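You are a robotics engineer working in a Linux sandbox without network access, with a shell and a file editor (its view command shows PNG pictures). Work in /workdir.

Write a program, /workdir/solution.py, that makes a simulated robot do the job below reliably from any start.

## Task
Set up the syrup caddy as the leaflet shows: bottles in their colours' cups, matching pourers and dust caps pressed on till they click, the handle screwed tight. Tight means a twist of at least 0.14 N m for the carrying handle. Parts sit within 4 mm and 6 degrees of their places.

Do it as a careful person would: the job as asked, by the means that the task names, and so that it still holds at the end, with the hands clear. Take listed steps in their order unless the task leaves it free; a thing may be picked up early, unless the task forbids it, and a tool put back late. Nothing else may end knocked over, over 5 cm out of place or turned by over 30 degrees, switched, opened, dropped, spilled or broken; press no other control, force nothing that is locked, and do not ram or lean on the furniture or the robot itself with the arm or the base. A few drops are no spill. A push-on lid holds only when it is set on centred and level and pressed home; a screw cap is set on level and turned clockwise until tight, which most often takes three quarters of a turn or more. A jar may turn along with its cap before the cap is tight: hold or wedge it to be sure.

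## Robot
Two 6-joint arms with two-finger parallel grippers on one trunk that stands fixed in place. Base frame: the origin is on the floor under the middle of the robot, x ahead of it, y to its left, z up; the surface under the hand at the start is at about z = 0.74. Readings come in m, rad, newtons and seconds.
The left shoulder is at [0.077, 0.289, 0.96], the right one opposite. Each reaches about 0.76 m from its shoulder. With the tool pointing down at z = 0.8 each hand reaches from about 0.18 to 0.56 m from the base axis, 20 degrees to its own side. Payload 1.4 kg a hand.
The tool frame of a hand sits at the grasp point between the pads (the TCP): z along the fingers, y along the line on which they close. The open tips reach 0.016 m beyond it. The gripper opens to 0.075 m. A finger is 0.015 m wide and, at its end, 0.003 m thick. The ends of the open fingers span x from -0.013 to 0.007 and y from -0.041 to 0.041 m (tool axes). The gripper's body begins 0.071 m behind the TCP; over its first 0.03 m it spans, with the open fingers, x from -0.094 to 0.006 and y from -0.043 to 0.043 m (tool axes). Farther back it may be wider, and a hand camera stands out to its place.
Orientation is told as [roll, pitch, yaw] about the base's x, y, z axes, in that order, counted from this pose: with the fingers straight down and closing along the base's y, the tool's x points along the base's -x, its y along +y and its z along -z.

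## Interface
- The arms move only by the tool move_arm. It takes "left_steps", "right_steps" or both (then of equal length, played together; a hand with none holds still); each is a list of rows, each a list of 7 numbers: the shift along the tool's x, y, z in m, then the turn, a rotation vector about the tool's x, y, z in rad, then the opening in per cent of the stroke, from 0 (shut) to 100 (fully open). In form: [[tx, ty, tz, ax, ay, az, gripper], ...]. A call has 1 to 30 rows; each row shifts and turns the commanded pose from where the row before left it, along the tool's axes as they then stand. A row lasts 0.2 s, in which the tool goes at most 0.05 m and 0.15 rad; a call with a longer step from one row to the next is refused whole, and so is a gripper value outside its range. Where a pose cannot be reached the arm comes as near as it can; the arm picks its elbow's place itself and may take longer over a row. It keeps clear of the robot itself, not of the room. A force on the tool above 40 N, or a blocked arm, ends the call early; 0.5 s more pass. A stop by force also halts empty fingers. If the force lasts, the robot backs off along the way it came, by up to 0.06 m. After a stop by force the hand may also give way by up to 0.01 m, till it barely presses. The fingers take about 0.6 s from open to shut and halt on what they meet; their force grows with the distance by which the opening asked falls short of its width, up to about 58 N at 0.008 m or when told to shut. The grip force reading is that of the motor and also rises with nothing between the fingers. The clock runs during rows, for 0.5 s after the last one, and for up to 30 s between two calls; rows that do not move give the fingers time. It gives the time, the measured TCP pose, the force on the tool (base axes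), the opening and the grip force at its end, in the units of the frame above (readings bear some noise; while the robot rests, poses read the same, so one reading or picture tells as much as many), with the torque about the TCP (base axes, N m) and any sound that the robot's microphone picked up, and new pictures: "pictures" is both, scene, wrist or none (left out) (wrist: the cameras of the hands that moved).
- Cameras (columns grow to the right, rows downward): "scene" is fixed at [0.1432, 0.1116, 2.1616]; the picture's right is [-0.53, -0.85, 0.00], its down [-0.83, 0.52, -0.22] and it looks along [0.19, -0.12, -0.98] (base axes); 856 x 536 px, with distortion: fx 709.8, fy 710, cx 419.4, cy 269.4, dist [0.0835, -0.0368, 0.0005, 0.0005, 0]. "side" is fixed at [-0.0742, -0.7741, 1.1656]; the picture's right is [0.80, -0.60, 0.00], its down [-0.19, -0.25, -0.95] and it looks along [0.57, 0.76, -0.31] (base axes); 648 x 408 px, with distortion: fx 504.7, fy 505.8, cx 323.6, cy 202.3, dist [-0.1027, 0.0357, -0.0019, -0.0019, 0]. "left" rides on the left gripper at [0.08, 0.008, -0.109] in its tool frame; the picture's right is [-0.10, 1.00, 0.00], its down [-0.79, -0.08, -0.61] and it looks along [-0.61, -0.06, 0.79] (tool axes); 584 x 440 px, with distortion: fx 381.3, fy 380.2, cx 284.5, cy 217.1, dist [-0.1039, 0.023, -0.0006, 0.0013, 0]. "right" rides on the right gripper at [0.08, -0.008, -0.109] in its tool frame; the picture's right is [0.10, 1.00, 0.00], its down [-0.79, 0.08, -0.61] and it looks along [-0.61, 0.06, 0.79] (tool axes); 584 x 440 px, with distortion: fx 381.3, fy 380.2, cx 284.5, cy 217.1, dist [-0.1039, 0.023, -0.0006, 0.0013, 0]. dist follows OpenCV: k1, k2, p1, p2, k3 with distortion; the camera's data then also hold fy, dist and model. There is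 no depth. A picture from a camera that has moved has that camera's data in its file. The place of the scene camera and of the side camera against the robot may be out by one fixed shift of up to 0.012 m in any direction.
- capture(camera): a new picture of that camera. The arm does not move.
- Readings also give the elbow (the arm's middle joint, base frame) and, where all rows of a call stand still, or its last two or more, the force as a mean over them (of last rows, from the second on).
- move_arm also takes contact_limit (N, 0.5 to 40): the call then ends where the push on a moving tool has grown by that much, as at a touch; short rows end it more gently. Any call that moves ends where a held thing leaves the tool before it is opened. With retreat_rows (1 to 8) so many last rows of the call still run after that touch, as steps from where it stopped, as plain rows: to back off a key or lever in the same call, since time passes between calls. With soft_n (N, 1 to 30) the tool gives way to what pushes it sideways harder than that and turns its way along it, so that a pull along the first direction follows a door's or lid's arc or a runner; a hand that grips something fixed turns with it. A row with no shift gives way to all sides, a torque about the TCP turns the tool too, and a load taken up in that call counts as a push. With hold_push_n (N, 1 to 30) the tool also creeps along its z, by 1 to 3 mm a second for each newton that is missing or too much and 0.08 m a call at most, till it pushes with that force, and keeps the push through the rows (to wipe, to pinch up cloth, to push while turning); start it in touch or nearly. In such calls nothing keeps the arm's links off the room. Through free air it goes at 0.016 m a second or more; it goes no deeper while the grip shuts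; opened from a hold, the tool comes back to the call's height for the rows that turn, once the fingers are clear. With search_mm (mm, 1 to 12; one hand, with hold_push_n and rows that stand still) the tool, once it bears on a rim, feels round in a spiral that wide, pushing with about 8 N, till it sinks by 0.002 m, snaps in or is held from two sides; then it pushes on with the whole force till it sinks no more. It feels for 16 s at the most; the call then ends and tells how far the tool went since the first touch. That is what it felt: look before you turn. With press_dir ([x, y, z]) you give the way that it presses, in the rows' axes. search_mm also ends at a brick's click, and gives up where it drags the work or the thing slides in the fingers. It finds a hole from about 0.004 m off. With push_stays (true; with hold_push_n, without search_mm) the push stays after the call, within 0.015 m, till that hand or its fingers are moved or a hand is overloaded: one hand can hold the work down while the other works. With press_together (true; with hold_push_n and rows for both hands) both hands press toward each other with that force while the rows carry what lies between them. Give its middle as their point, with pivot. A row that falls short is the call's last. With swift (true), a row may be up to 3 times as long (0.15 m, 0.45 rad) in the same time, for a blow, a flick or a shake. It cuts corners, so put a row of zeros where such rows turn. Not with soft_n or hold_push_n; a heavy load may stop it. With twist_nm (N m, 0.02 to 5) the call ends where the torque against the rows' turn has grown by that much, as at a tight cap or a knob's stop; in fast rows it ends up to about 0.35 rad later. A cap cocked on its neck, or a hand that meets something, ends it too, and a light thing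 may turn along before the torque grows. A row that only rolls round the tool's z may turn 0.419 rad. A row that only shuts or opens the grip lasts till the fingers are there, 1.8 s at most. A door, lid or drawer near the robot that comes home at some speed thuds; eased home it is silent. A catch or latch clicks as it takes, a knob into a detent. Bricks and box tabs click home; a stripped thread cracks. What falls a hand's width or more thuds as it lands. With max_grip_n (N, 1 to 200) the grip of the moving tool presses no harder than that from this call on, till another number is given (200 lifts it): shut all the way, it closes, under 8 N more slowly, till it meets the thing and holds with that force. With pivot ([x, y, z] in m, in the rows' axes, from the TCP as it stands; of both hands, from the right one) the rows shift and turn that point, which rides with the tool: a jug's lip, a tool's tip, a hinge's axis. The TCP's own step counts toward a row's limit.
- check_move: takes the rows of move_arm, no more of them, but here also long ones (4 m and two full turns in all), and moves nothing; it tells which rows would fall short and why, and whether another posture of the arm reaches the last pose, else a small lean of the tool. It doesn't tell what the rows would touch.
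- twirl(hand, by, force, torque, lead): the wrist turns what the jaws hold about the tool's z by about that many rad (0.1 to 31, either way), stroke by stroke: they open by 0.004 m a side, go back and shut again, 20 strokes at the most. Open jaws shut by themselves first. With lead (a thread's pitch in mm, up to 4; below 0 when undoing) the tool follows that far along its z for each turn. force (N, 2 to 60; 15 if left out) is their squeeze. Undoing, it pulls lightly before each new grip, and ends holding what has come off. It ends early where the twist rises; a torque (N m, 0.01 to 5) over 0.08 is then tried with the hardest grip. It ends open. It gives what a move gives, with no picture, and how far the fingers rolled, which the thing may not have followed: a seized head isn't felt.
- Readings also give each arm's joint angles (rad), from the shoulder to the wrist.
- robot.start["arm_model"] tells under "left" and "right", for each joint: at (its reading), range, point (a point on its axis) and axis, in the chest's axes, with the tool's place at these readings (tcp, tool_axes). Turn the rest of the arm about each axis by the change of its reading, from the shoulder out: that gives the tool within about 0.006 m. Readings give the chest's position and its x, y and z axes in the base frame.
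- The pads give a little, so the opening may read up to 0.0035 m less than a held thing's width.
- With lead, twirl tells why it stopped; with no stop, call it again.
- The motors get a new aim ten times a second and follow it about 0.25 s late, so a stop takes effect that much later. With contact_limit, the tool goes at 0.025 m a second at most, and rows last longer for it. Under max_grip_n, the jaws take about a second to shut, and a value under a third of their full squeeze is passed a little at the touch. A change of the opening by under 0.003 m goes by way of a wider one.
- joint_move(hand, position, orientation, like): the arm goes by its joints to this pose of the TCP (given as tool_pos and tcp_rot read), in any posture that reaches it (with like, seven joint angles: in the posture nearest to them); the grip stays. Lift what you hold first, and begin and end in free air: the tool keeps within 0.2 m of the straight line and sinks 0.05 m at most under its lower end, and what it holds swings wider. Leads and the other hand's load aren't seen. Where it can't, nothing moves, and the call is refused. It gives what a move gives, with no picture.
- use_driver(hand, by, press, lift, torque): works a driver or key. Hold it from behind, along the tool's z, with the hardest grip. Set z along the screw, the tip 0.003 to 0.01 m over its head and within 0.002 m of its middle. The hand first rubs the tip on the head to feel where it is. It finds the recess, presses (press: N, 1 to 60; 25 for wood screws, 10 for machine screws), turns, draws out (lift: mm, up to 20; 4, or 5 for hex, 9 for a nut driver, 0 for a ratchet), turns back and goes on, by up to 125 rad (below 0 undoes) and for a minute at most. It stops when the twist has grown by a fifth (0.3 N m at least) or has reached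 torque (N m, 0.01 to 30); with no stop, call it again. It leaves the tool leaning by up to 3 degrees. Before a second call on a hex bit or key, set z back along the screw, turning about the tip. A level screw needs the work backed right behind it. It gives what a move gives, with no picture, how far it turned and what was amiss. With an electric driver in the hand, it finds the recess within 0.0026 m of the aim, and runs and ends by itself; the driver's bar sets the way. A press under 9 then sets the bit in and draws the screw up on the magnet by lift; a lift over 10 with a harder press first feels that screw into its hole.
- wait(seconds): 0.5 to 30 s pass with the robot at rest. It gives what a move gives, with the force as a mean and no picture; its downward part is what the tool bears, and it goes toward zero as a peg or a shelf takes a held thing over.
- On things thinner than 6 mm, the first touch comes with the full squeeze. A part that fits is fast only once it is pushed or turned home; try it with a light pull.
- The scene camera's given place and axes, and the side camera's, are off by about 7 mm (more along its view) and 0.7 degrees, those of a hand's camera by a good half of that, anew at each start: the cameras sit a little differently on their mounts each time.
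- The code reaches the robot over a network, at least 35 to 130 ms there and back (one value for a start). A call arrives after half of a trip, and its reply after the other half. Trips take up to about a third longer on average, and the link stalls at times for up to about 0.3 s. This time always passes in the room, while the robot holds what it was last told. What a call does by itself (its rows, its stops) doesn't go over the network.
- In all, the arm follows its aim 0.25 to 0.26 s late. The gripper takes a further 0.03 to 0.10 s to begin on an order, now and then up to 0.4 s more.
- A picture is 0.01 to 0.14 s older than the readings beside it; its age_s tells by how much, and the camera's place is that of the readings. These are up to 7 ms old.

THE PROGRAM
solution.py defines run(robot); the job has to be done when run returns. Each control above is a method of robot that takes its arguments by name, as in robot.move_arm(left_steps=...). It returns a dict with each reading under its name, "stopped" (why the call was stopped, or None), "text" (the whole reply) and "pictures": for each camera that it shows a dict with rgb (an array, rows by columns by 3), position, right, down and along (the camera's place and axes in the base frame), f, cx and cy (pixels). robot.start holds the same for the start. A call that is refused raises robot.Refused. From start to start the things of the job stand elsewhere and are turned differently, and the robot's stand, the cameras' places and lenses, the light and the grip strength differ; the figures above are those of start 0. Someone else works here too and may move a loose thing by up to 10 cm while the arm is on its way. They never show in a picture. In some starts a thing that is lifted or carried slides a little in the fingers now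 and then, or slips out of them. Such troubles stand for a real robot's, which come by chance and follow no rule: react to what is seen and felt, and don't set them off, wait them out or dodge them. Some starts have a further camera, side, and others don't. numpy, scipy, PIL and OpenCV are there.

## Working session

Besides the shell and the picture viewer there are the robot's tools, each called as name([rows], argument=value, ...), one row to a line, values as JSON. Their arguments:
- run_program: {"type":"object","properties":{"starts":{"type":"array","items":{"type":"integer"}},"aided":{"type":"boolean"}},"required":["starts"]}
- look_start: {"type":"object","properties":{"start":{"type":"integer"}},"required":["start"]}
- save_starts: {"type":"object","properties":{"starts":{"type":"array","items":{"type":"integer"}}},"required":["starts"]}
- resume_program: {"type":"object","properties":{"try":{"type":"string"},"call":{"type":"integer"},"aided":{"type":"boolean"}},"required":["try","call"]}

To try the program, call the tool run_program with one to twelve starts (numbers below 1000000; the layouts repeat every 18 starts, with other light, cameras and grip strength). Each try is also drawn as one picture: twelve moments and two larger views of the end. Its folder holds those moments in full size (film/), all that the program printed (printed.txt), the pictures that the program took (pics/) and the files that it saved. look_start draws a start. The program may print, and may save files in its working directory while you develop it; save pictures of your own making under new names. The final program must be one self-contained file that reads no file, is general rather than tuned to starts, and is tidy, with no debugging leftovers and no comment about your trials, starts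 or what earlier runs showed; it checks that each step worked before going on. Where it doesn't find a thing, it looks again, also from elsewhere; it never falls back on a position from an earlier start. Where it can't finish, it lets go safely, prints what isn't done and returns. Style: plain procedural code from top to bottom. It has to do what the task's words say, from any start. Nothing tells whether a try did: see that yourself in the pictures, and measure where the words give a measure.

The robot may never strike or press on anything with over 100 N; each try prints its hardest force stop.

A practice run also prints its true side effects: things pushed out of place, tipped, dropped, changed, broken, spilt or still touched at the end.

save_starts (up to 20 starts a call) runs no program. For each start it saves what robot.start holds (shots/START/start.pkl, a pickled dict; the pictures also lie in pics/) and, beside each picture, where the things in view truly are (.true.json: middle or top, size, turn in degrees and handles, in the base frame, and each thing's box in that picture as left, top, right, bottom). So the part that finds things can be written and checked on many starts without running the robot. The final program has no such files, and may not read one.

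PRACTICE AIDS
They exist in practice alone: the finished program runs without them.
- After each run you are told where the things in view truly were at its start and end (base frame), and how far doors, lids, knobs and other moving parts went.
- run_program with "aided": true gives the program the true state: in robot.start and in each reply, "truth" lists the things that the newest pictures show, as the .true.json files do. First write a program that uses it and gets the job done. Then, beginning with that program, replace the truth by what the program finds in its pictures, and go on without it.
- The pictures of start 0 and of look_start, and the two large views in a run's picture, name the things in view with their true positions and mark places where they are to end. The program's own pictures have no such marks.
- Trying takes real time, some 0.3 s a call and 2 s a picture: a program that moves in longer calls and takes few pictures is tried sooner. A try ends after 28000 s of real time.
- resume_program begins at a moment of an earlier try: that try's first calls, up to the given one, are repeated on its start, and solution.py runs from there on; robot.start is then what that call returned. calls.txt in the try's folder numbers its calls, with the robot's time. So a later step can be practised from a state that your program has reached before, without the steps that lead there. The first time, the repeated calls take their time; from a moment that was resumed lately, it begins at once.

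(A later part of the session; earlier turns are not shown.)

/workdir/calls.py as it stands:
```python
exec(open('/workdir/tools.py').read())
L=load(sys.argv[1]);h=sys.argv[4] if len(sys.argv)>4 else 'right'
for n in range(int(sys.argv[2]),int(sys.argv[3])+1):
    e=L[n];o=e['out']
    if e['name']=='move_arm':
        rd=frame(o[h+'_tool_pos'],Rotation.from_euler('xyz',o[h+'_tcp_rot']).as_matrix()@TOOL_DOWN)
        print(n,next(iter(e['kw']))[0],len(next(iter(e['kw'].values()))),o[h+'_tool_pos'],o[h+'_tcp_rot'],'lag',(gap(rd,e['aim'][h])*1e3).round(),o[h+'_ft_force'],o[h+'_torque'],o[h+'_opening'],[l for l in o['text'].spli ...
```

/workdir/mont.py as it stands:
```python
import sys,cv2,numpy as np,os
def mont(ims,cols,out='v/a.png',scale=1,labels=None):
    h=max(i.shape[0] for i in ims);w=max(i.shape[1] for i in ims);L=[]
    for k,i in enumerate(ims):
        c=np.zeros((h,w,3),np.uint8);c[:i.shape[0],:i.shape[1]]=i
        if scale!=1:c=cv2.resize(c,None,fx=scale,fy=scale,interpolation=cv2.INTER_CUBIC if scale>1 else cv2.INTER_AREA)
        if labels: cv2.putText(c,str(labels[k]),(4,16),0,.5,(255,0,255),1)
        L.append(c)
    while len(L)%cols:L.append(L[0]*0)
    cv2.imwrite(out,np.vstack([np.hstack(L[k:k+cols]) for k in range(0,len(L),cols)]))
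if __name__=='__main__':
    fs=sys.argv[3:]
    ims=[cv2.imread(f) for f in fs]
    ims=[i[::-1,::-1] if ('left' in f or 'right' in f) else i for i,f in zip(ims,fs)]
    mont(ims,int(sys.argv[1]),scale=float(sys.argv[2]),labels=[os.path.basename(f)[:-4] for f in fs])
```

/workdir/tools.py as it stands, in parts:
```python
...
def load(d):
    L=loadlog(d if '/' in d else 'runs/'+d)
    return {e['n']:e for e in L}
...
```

run_program(starts=[28,32,36,40,41,42,43,44])

```text
start 28: the program ran to its end; ended at 1386 s after 1140 calls; force stops 0; side effects: none; picture: runs/018_start28/film.png
truly, at the start (base frame, m): syrup caddy base middle [0.607, 0.034, 0.762], turned -123.0 degrees; red syrup bottle middle [0.355, 0.239, 0.801], turned -85.0 degrees; green syrup bottle middle [0.685, 0.231, 0.801], turned -82.0 degrees; yellow syrup bottle middle [0.528, 0.293, 0.801], turned -81.0 degrees; blue syrup bottle middle [0.396, 0.161, 0.801], turned -64.0 degrees; purple syrup bottle middle [0.627, 0.42, 0.801], turned -98.0 degrees; red pourer middle [0.521, -0.278, 0.785], turned -99.0 degrees; red dust cap middle [0.456, -0.373, 0.782], turned -99.0 degrees; green pourer middle [0.505, -0.381, 0.785], turned -99.0 degrees; green dust cap middle [0.48, -0.219, 0.782], turned -99.0 degrees; yellow pourer middle [0.537, -0.175, 0.785], turned -99.0 degrees; yellow dust cap middle [0.464, -0.322, 0.782], turned -99.0 degrees; blue pourer middle [0.529, -0.227, 0.785], turned -99.0 degrees; blue dust cap middle [0.488, -0.168, 0.782], turned -99.0 degrees; purple pourer middle [0.513, -0.329, 0.785], turned -99.0 degrees; purple dust cap middle [0.472, -0.27, 0.782], turned -99.0 degrees
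truly, at the end (base frame, m): syrup caddy base middle [0.422, -0.002, 0.762], turned -132.0 degrees; red syrup bottle middle [0.373, 0.043, 0.823], turned -113.0 degrees; green syrup bottle middle [0.365, -0.037, 0.823], turned -124.0 degrees; yellow syrup bottle middle [0.437, -0.069, 0.823], turned -174.0 degrees; blue syrup bottle middle [0.491, -0.009, 0.823], turned -79.0 degrees; purple syrup bottle middle [0.45, 0.059, 0.823], turned -141.0 degrees; red pourer middle [0.373, 0.043, 0.899], turned -6.0 degrees; red dust cap middle [0.373, 0.043, 0.928], turned -12.0 degrees; green pourer middle [0.365, -0.037, 0.899], turned -47.0 degrees; green dust cap middle [0.365, -0.037, 0.928], turned -65.0 degrees; yellow pourer middle [0.437, -0.069, 0.899], turned -81.0 degrees; yellow dust cap middle [0.437, -0.069, 0.928], turned -64.0 degrees; blue pourer middle [0.491, -0.009, 0.899], turned -63.0 degrees; blue dust cap middle [0.491, -0.009, 0.928], turned -64.0 degrees; purple pourer middle [0.45, 0.059, 0.899], turned -54.0 degrees; purple dust cap middle [0.45, 0.059, 0.928], turned -54.0 degrees
The caddy is set up.

start 32: the program ran to its end; ended at 1462 s after 1145 calls; force stops 0; side effects: none; picture: runs/018_start32/film.png
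truly, at the start (base frame, m): syrup caddy base middle [0.631, -0.006, 0.762], turned -97.0 degrees; red syrup bottle middle [0.402, 0.191, 0.801], turned -69.0 degrees; green syrup bottle middle [0.572, 0.259, 0.801], turned -77.0 degrees; yellow syrup bottle middle [0.57, 0.42, 0.801], turned -74.0 degrees; blue syrup bottle middle [0.507, 0.171, 0.801], turned -72.0 degrees; purple syrup bottle middle [0.694, 0.291, 0.801], turned -96.0 degrees; red pourer middle [0.49, -0.282, 0.785], turned -70.0 degrees; red dust cap middle [0.477, -0.397, 0.782], turned -70.0 degrees; green pourer middle [0.525, -0.38, 0.785], turned -70.0 degrees; green dust cap middle [0.425, -0.25, 0.782], turned -70.0 degrees; yellow pourer middle [0.455, -0.184, 0.785], turned -70.0 degrees; yellow dust cap middle [0.46, -0.348, 0.782], turned -70.0 degrees; blue pourer middle [0.472, -0.233, 0.785], turned -70.0 degrees; blue dust cap middle [0.408, -0.201, 0.782], turned -70.0 degrees; purple pourer middle [0.507, -0.331, 0.785], turned -70.0 degrees; purple dust cap middle [0.443, -0.299, 0.782], turned -70.0 degrees
truly, at the end (base frame, m): syrup caddy base middle [0.422, 0.004, 0.762], turned -96.0 degrees; red syrup bottle middle [0.355, 0.012, 0.823], turned -145.0 degrees; green syrup bottle middle [0.396, -0.058, 0.823], turned -115.0 degrees; yellow syrup bottle middle [0.474, -0.042, 0.823], turned -123.0 degrees; blue syrup bottle middle [0.482, 0.038, 0.823], turned -88.0 degrees; purple syrup bottle middle [0.407, 0.071, 0.823], turned -131.0 degrees; red pourer middle [0.355, 0.012, 0.899], turned -27.0 degrees; red dust cap middle [0.355, 0.012, 0.928], turned -9.0 degrees; green pourer middle [0.396, -0.058, 0.899], turned 24.0 degrees; green dust cap middle [0.396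, -0.058, 0.928], turned -43.0 degrees; yellow pourer middle [0.474, -0.042, 0.899], turned -54.0 degrees; yellow dust cap middle [0.474, -0.042, 0.928], turned -31.0 degrees; blue pourer middle [0.482, 0.038, 0.899], turned -38.0 degrees; blue dust cap middle [0.482, 0.038, 0.928], turned -48.0 degrees; purple pourer middle [0.407, 0.071, 0.899], turned 24.0 degrees; purple dust cap middle [0.407, 0.071, 0.928], turned 25.0 degrees
The caddy is set up.

start 36: the program ran to its end; ended at 1463 s after 1126 calls; force stops 0; side effects: none; picture: runs/018_start36/film.png
truly, at the start (base frame, m): syrup caddy base middle [0.588, 0.07, 0.762], turned -91.0 degrees; red syrup bottle middle [0.475, 0.231, 0.801], turned -84.0 degrees; green syrup bottle middle [0.622, 0.26, 0.801], turned -94.0 degrees; yellow syrup bottle middle [0.468, 0.339, 0.801], turned -102.0 degrees; blue syrup bottle middle [0.552, 0.223, 0.801], turned -91.0 degrees; purple syrup bottle middle [0.664, 0.351, 0.801], turned -118.0 degrees; red pourer middle [0.538, -0.252, 0.785], turned -78.0 degrees; red dust cap middle [0.511, -0.364, 0.782], turned -78.0 degrees; green pourer middle [0.56, -0.354, 0.785], turned -78.0 degrees; green dust cap middle [0.479, -0.211, 0.782], turned -78.0 degrees; yellow pourer middle [0.517, -0.15, 0.785], turned -78.0 degrees; yellow dust cap middle [0.5, -0.313, 0.782], turned -78.0 degrees; blue pourer middle [0.527, -0.201, 0.785], turned -78.0 degrees; blue dust cap middle [0.468, -0.16, 0.782], turned -78.0 degrees; purple pourer middle [0.549, -0.303, 0.785], turned -78.0 degrees; purple dust cap middle [0.489, -0.262, 0.782], turned -78.0 degrees
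truly, at the end (base frame, m): syrup caddy base middle [0.409, 0.006, 0.762], turned -86.0 degrees; red syrup bottle middle [0.341, 0.0, 0.823], turned -120.0 degrees; green syrup bottle middle [0.394, -0.06, 0.823], turned -114.0 degrees; yellow syrup bottle middle [0.466, -0.03, 0.823], turned -148.0 degrees; blue syrup bottle middle [0.461, 0.048, 0.823], turned -126.0 degrees; purple syrup bottle middle [0.384, 0.069, 0.823], turned -176.0 degrees; red pourer middle [0.341, 0.0, 0.899], turned -36.0 degrees; red dust cap middle [0.341, 0.0, 0.928], turned -18.0 degrees; green pourer middle [0.394, -0.06, 0.899], turned -47.0 degrees; green dust cap middle [0.394, -0.06, 0.928], turned -55.0 degrees; yellow pourer middle [0.466, -0.03, 0.899], turned -64.0 degrees; yellow dust cap middle [0.466, -0.03, 0.928], turned -48.0 degrees; blue pourer middle [0.461, 0.048, 0.899], turned -49.0 degrees; blue dust cap middle [0.461, 0.048, 0.928], turned -56.0 degrees; purple pourer middle [0.384, 0.069, 0.899], turned 30.0 degrees; purple dust cap middle [0.384, 0.069, 0.928], turned 25.0 degrees
The caddy is set up.

start 40: the program ran to its end; ended at 1393 s after 1124 calls; force stops 0; side effects: none; picture: runs/018_start40/film.png
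truly, at the start (base frame, m): syrup caddy base middle [0.591, 0.008, 0.762], turned -87.0 degrees; red syrup bottle middle [0.359, 0.161, 0.801], turned -80.0 degrees; green syrup bottle middle [0.643, 0.27, 0.801], turned -73.0 degrees; yellow syrup bottle middle [0.419, 0.333, 0.801], turned -98.0 degrees; blue syrup bottle middle [0.518, 0.214, 0.801], turned -68.0 degrees; purple syrup bottle middle [0.513, 0.306, 0.801], turned -87.0 degrees; red pourer middle [0.479, -0.283, 0.785], turned -67.0 degrees; red dust cap middle [0.473, -0.398, 0.782], turned -67.0 degrees; green pourer middle [0.519, -0.379, 0.785], turned -67.0 degrees; green dust cap middle [0.413, -0.254, 0.782], turned -67.0 degrees; yellow pourer middle [0.439, -0.187, 0.785], turned -67.0 degrees; yellow dust cap middle [0.453, -0.35, 0.782], turned -67.0 degrees; blue pourer middle [0.459, -0.235, 0.785], turned -67.0 degrees; blue dust cap middle [0.393, -0.206, 0.782], turned -67.0 degrees; purple pourer middle [0.499, -0.331, 0.785], turned -67.0 degrees; purple dust cap middle [0.433, -0.302, 0.782], turned -67.0 degrees
truly, at the end (base frame, m): syrup caddy base middle [0.423, -0.009, 0.762], turned -87.0 degrees; red syrup bottle middle [0.356, -0.012, 0.823], turned -103.0 degrees; green syrup bottle middle [0.406, -0.074, 0.823], turned -71.0 degrees; yellow syrup bottle middle [0.479, -0.046, 0.823], turned -144.0 degrees; blue syrup bottle middle [0.475, 0.033, 0.823], turned -91.0 degrees; purple syrup bottle middle [0.398, 0.054, 0.823], turned -71.0 degrees; red pourer middle [0.356, -0.012, 0.899], turned -28.0 degrees; red dust cap middle [0.356, -0.012, 0.928], turned -10.0 degrees; green pourer middle [0.406, -0.074, 0.899], turned 17.0 degrees; green dust cap middle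 [0.406, -0.074, 0.928], turned -46.0 degrees; yellow pourer middle [0.479, -0.046, 0.899], turned -52.0 degrees; yellow dust cap middle [0.479, -0.046, 0.928], turned -22.0 degrees; blue pourer middle [0.475, 0.033, 0.899], turned -42.0 degrees; blue dust cap middle [0.475, 0.033, 0.928], turned -45.0 degrees; purple pourer middle [0.398, 0.054, 0.899], turned 30.0 degrees; purple dust cap middle [0.398, 0.054, 0.928], turned 26.0 degrees
The caddy is set up.

start 41: the program ran to its end; ended at 1496 s after 1158 calls; force stops 0; side effects: none; picture: runs/018_start41/film.png
truly, at the start (base frame, m): syrup caddy base middle [0.542, 0.047, 0.762], turned -96.0 degrees; red syrup bottle middle [0.393, 0.229, 0.801], turned -104.0 degrees; green syrup bottle middle [0.648, 0.262, 0.801], turned -74.0 degrees; yellow syrup bottle middle [0.498, 0.463, 0.801], turned -76.0 degrees; blue syrup bottle middle [0.566, 0.218, 0.801], turned -73.0 degrees; purple syrup bottle middle [0.561, 0.347, 0.801], turned -118.0 degrees; red pourer middle [0.521, -0.279, 0.785], turned -99.0 degrees; red dust cap middle [0.455, -0.373, 0.782], turned -99.0 degrees; green pourer middle [0.504, -0.381, 0.785], turned -99.0 degrees; green dust cap middle [0.48, -0.219, 0.782], turned -99.0 degrees; yellow pourer middle [0.538, -0.176, 0.785], turned -99.0 degrees; yellow dust cap middle [0.463, -0.322, 0.782], turned -99.0 degrees; blue pourer middle [0.529, -0.227, 0.785], turned -99.0 degrees; blue dust cap middle [0.488, -0.168, 0.782], turned -99.0 degrees; purple pourer middle [0.512, -0.33, 0.785], turned -99.0 degrees; purple dust cap middle [0.471, -0.27, 0.782], turned -99.0 degrees
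truly, at the end (base frame, m): syrup caddy base middle [0.406, 0.0, 0.762], turned -93.0 degrees; red syrup bottle middle [0.339, 0.004, 0.823], turned -140.0 degrees; green syrup bottle middle [0.383, -0.064, 0.823], turned -108.0 degrees; yellow syrup bottle middle [0.46, -0.043, 0.823], turned -136.0 degrees; blue syrup bottle middle [0.465, 0.038, 0.823], turned -98.0 degrees; purple syrup bottle middle [0.388, 0.067, 0.823], turned -113.0 degrees; red pourer middle [0.339, 0.004, 0.899], turned -56.0 degrees; red dust cap middle [0.339, 0.004, 0.928], turned -67.0 degrees; green pourer middle [0.383, -0.064, 0.899], turned -54.0 degrees; green dust cap middle [0.383, -0.064, 0.928], turned -75.0 degrees; yellow pourer middle [0.46, -0.043, 0.899], turned -80.0 degrees; yellow dust cap middle [0.46, -0.043, 0.928], turned -64.0 degrees; blue pourer middle [0.465, 0.038, 0.899], turned -59.0 degrees; blue dust cap middle [0.465, 0.038, 0.928], turned -59.0 degrees; purple pourer middle [0.388, 0.067, 0.899], turned 9.0 degrees; purple dust cap middle [0.388, 0.067, 0.928], turned 10.0 degrees
The caddy is set up.

start 42: the program ran to its end; ended at 1421 s after 1180 calls; force stops 0; side effects: none; picture: runs/018_start42/film.png
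truly, at the start (base frame, m): syrup caddy base middle [0.575, -0.001, 0.762], turned -78.0 degrees; red syrup bottle middle [0.428, 0.204, 0.801], turned -107.0 degrees; green syrup bottle middle [0.631, 0.203, 0.801], turned -75.0 degrees; yellow syrup bottle middle [0.537, 0.318, 0.801], turned -78.0 degrees; blue syrup bottle middle [0.531, 0.204, 0.801], turned -103.0 degrees; purple syrup bottle middle [0.696, 0.305, 0.801], turned -64.0 degrees; red pourer middle [0.498, -0.282, 0.785], turned -65.0 degrees; red dust cap middle [0.495, -0.398, 0.782], turned -65.0 degrees; green pourer middle [0.541, -0.377, 0.785], turned -65.0 degrees; green dust cap middle [0.43, -0.256, 0.782], turned -65.0 degrees; yellow pourer middle [0.454, -0.188, 0.785], turned -65.0 degrees; yellow dust cap middle [0.474, -0.35, 0.782], turned -65.0 degrees; blue pourer middle [0.476, -0.235, 0.785], turned -65.0 degrees; blue dust cap middle [0.409, -0.208, 0.782], turned -65.0 degrees; purple pourer middle [0.519, -0.33, 0.785], turned -65.0 degrees; purple dust cap middle [0.452, -0.303, 0.782], turned -65.0 degrees
truly, at the end (base frame, m): syrup caddy base middle [0.411, -0.006, 0.762], turned -77.0 degrees; red syrup bottle middle [0.346, -0.02, 0.823], turned -142.0 degrees; green syrup bottle middle [0.406, -0.073, 0.823], turned -88.0 degrees; yellow syrup bottle middle [0.474, -0.032, 0.823], turned -118.0 degrees; blue syrup bottle middle [0.455, 0.045, 0.823], turned -127.0 degrees; purple syrup bottle middle [0.377, 0.053, 0.823], turned -109.0 degrees; red pourer middle [0.346, -0.02, 0.899], turned -27.0 degrees; red dust cap middle [0.346, -0.02, 0.928], turned -5.0 degrees; green pourer middle [0.406, -0.073, 0.899], turned 17.0 degrees; green dust cap middle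 [0.406, -0.073, 0.928], turned -40.0 degrees; yellow pourer middle [0.474, -0.032, 0.899], turned -47.0 degrees; yellow dust cap middle [0.474, -0.032, 0.928], turned -14.0 degrees; blue pourer middle [0.455, 0.045, 0.899], turned -39.0 degrees; blue dust cap middle [0.455, 0.045, 0.928], turned -40.0 degrees; purple pourer middle [0.377, 0.053, 0.899], turned 28.0 degrees; purple dust cap middle [0.377, 0.053, 0.928], turned 24.0 degrees
Setback: the right arm stopped: out of reach
The caddy is set up.

start 43: the program ran to its end; ended at 1414 s after 1168 calls; force stops 0; side effects: none; picture: runs/018_start43/film.png
truly, at the start (base frame, m): syrup caddy base middle [0.535, 0.056, 0.762], turned -76.0 degrees; red syrup bottle middle [0.488, 0.299, 0.801], turned -95.0 degrees; green syrup bottle middle [0.643, 0.267, 0.801], turned -82.0 degrees; yellow syrup bottle middle [0.415, 0.434, 0.801], turned -60.0 degrees; blue syrup bottle middle [0.569, 0.296, 0.801], turned -119.0 degrees; purple syrup bottle middle [0.693, 0.372, 0.801], turned -76.0 degrees; red pourer middle [0.532, -0.255, 0.785], turned -85.0 degrees; red dust cap middle [0.492, -0.363, 0.782], turned -85.0 degrees; green pourer middle [0.542, -0.358, 0.785], turned -85.0 degrees; green dust cap middle [0.477, -0.208, 0.782], turned -85.0 degrees; yellow pourer middle [0.522, -0.151, 0.785], turned -85.0 degrees; yellow dust cap middle [0.487, -0.311, 0.782], turned -85.0 degrees; blue pourer middle [0.527, -0.203, 0.785], turned -85.0 degrees; blue dust cap middle [0.473, -0.156, 0.782], turned -85.0 degrees; purple pourer middle [0.537, -0.307, 0.785], turned -85.0 degrees; purple dust cap middle [0.482, -0.259, 0.782], turned -85.0 degrees
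truly, at the end (base frame, m): syrup caddy base middle [0.421, 0.005, 0.762], turned -73.0 degrees; red syrup bottle middle [0.357, -0.014, 0.823], turned -143.0 degrees; green syrup bottle middle [0.421, -0.063, 0.823], turned -94.0 degrees; yellow syrup bottle middle [0.486, -0.019, 0.823], turned -117.0 degrees; blue syrup bottle middle [0.464, 0.059, 0.823], turned -144.0 degrees; purple syrup bottle middle [0.384, 0.06, 0.823], turned -120.0 degrees; red pourer middle [0.357, -0.014, 0.899], turned -46.0 degrees; red dust cap middle [0.357, -0.014, 0.928], turned -32.0 degrees; green pourer middle [0.421, -0.063, 0.899], turned -48.0 degrees; green dust cap middle [0.421, -0.063, 0.928], turned -64.0 degrees; yellow pourer middle [0.486, -0.019, 0.899], turned -69.0 degrees; yellow dust cap middle [0.486, -0.019, 0.928], turned -49.0 degrees; blue pourer middle [0.464, 0.059, 0.899], turned -56.0 degrees; blue dust cap middle [0.464, 0.059, 0.928], turned -56.0 degrees; purple pourer middle [0.384, 0.06, 0.899], turned 26.0 degrees; purple dust cap middle [0.384, 0.06, 0.928], turned 19.0 degrees
The caddy is set up.

start 44: the program ran to its end; ended at 1474 s after 1143 calls; force stops 0; side effects: none; picture: runs/018_start44/film.png
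truly, at the start (base frame, m): syrup caddy base middle [0.59, 0.055, 0.762], turned -105.0 degrees; red syrup bottle middle [0.408, 0.333, 0.801], turned -97.0 degrees; green syrup bottle middle [0.682, 0.254, 0.801], turned -79.0 degrees; yellow syrup bottle middle [0.484, 0.374, 0.801], turned -55.0 degrees; blue syrup bottle middle [0.377, 0.191, 0.801], turned -95.0 degrees; purple syrup bottle middle [0.578, 0.281, 0.801], turned -52.0 degrees; red pourer middle [0.558, -0.249, 0.785], turned -87.0 degrees; red dust cap middle [0.513, -0.356, 0.782], turned -87.0 degrees; green pourer middle [0.563, -0.353, 0.785], turned -87.0 degrees; green dust cap middle [0.505, -0.2, 0.782], turned -87.0 degrees; yellow pourer middle [0.552, -0.145, 0.785], turned -87.0 degrees; yellow dust cap middle [0.51, -0.304, 0.782], turned -87.0 degrees; blue pourer middle [0.555, -0.197, 0.785], turned -87.0 degrees; blue dust cap middle [0.503, -0.148, 0.782], turned -87.0 degrees; purple pourer middle [0.56, -0.301, 0.785], turned -87.0 degrees; purple dust cap middle [0.508, -0.252, 0.782], turned -87.0 degrees
truly, at the end (base frame, m): syrup caddy base middle [0.404, -0.006, 0.762], turned -105.0 degrees; red syrup bottle middle [0.339, 0.012, 0.823], turned -147.0 degrees; green syrup bottle middle [0.369, -0.063, 0.823], turned -141.0 degrees; yellow syrup bottle middle [0.449, -0.059, 0.823], turned -108.0 degrees; blue syrup bottle middle [0.467, 0.018, 0.823], turned -117.0 degrees; purple syrup bottle middle [0.401, 0.062, 0.823], turned -84.0 degrees; red pourer middle [0.339, 0.012, 0.899], turned -46.0 degrees; red dust cap middle [0.339, 0.012, 0.928], turned -62.0 degrees; green pourer middle [0.369, -0.063, 0.899], turned -49.0 degrees; green dust cap middle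 [0.369, -0.063, 0.928], turned -63.0 degrees; yellow pourer middle [0.449, -0.059, 0.899], turned -73.0 degrees; yellow dust cap middle [0.449, -0.059, 0.928], turned -55.0 degrees; blue pourer middle [0.467, 0.018, 0.899], turned -62.0 degrees; blue dust cap middle [0.467, 0.018, 0.928], turned -62.0 degrees; purple pourer middle [0.401, 0.062, 0.899], turned 14.0 degrees; purple dust cap middle [0.401, 0.062, 0.928], turned -35.0 degrees
The caddy is set up.
```

```bash
cd /workdir; cat > rq.sh <<'E'
for d in runs/$1_start*; do echo -n "${d#runs/}: snaps $(grep -ac "heard: snap" $d/notes.txt) tips $(grep -ac 'tips True' $d/notes.txt) pull $(grep -a ' pull ' $d/notes.txt | tail -2 | tr -d '[]' | awk '{printf "%s/%s ", $3, $NF}') rematch: $(grep -a '   look ' $d/notes.txt | awk '{print $1}' | uniq -d | tr '\n' ' ') slides: $(grep -a '   slide ' $d/notes.txt | awk '$3>3.1{printf "%s:%s ",$1,$3}') stud $(grep -a 'RESULT stud' $d/notes.txt | tr -d '[]' | awk '{printf "%s ",$NF}') tight $(grep -a ' turn ' $d/notes.txt | tail -2 | tr -d '[]' | awk '{printf "%s:%s ",$3,$(NF-3)}') lack $(grep -a ' way ' $d/notes.txt | awk '$4>m{m=$4}END{print m}') room $(grep -a ' lean ' $d/notes.txt | grep -av bottle | tr -d ')' | awk 'BEGIN{m=99}$NF<m{m=$NF}END{print m}') hands $(grep -ac 'in hand' $d/notes.txt) $(grep -a 'thud\|crack' $d/notes.txt | cut -c1-40)"; echo; done
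E
bash rq.sh 018; grep -a -B6 -A3 "out of reach" runs/018_start42/notes.txt | grep -v TRUTH | cut -c1-250; n=$(grep -a "TROUBLE" runs/018_start42/notes.txt | head -1| cut -d' ' -f1); python3 calls.py 018_start42 $((n-2)) $((n+3)); python3 - <<E
exec(open('/workdir/tools.py').read())
L=load('018_start42');print([l for l in L[$n]['out']['text'].split('\n') if 'reach' in l or 'joint' in l or 'left_tool' in l])
E
```

```text
018_start28: snaps 10 tips 2 pull 2.4/-5.5 2.8/-12.7  rematch:  slides:  stud 10.3 4.  tight 1432:0.68 1440:0.97  lack 0.33 room 6 hands 51 
018_start32: snaps 10 tips 2 pull 2.4/-1.5 2.7/-10.1  rematch:  slides: 194:15.0  stud 5.2  tight 1440:0.65 1448:0.65  lack 0.05 room 5 hands 49 
018_start36: snaps 10 tips 2 pull 2.7/-4.4 2.7/-11.7  rematch:  slides:  stud 5.  tight 1440:0.58 1448:0.48  lack 0.06 room 4 hands 49 
018_start40: snaps 10 tips 2 pull 1.1/1.3 1.5/-8.7  rematch:  slides:  stud 6.  tight 1432:0.4 1440:0.49  lack 0.04 room 2 hands 49 
018_start41: snaps 10 tips 2 pull 2.6/-7.5 2.9/-16.4  rematch:  slides:  stud 5.  tight 1440:0.67 1448:0.66  lack 0.37 room 2 hands 49 
018_start42: snaps 10 tips 2 pull 1.8/-4.2 2.2/-8.4  rematch:  slides:  stud 2.3  tight 1472:0.63 1480:0.58  lack 0.05 room 5 hands 49 
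018_start43: snaps 10 tips 2 pull 3.3/-7.1 3.6/-11.5  rematch: 802  slides:  stud 5.9  tight 1448:0.67 1456:0.4  lack 0.12 room 2 hands 49 
018_start44: snaps 10 tips 2 pull 1.0/-3.6 1.6/-8.6  rematch:  slides:  stud 4.8  tight 1440:0.54 1448:0.57  lack 0.11 room 7 hands 49 
1145    look right 0.3s bBot5 pBot5 Cad9 bCap9 gCap8 pCap9 rCap9 yCap9 pCup5 Han6 bPou8 pPou5 rPou8 yPou9
1145 STROKE 15 30 1.6 0.3
1150 settled 5 [ 0.1 -0.6 -0.2 -2.4 -0.3 -4.6]
1151 gripped handle 0.0331 [-0.4  0.6  0.6  4.6  4.7  3.2]
1152 turn 1464 [0.3 0.5 1.9] tilt 0.8 [ 4.3 -0.5  4.4] [-0.13  0.49  0.64] lag -43 0.033
1154    !! None ["right hand out of reach, approached as far as the arm can: row 1 (row 1: the arm can't take that pose from this posture; short by 0.0 m and 0.052 rad)"]
1154 TROUBLE the right arm stopped: out of reach
1156 way right 0.05 [[0.25, -0.42, 1.03]]
1159 again caddy 0.66 [-1.  0.  0.  0.  0. -0.]
1159 again rack 0.99 [-4.  6. -0.  0.  0. -0.]
1152 r 3 [0.4128, -0.0136, 0.9622] [0.024, -0.506, 1.443] lag [ -2.   0.  -2. -11.  13. -43.] [4.3, -0.5, 4.4] [-0.13, 0.49, 0.64] 0.033 []
1153 r 3 [0.4129, -0.013, 0.963] [0.024, -0.506, 1.443] lag [ -1.   4.   3.  12.  -0. -39.] [1.3, -0.9, -4.1] [0.08, 0.44, 0.59] 0.033 []
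1154 r 2 [0.4127, -0.0134, 0.9618] [0.026, -0.505, 1.445] lag [ -0.   4.   4.  13.  -2. -42.] [-0.5, -0.2, -0.3] [0.01, -0.02, 0.0] 0.0537 []
1157 r 13 [0.2417, -0.4158, 1.0342] [0.024, -0.313, -0.012] lag [-4. -3. -6.  3.  2.  4.] [1.1, 0.4, 0.5] [-0.02, 0.02, -0.05] 0.0537 []
['left_tool_pos: [0.2582, 0.4243, 1.036]', 'left_joint angles: [-0.569, -0.3, 0.0, 1.854, 1.244, 1.403, -0.632]', 'right_joint angles: [0.607, 0.524, 0.0, 1.246, 1.037, 1.183, -0.778]', "right hand out of reach, approached as far as the arm can: row 1 (row 1: the arm can't take that pose from this posture; short by 0.0 m and 0.052 rad)", "right joints allow a turn about the tool's z of: [2.967, -1.222]"]
```

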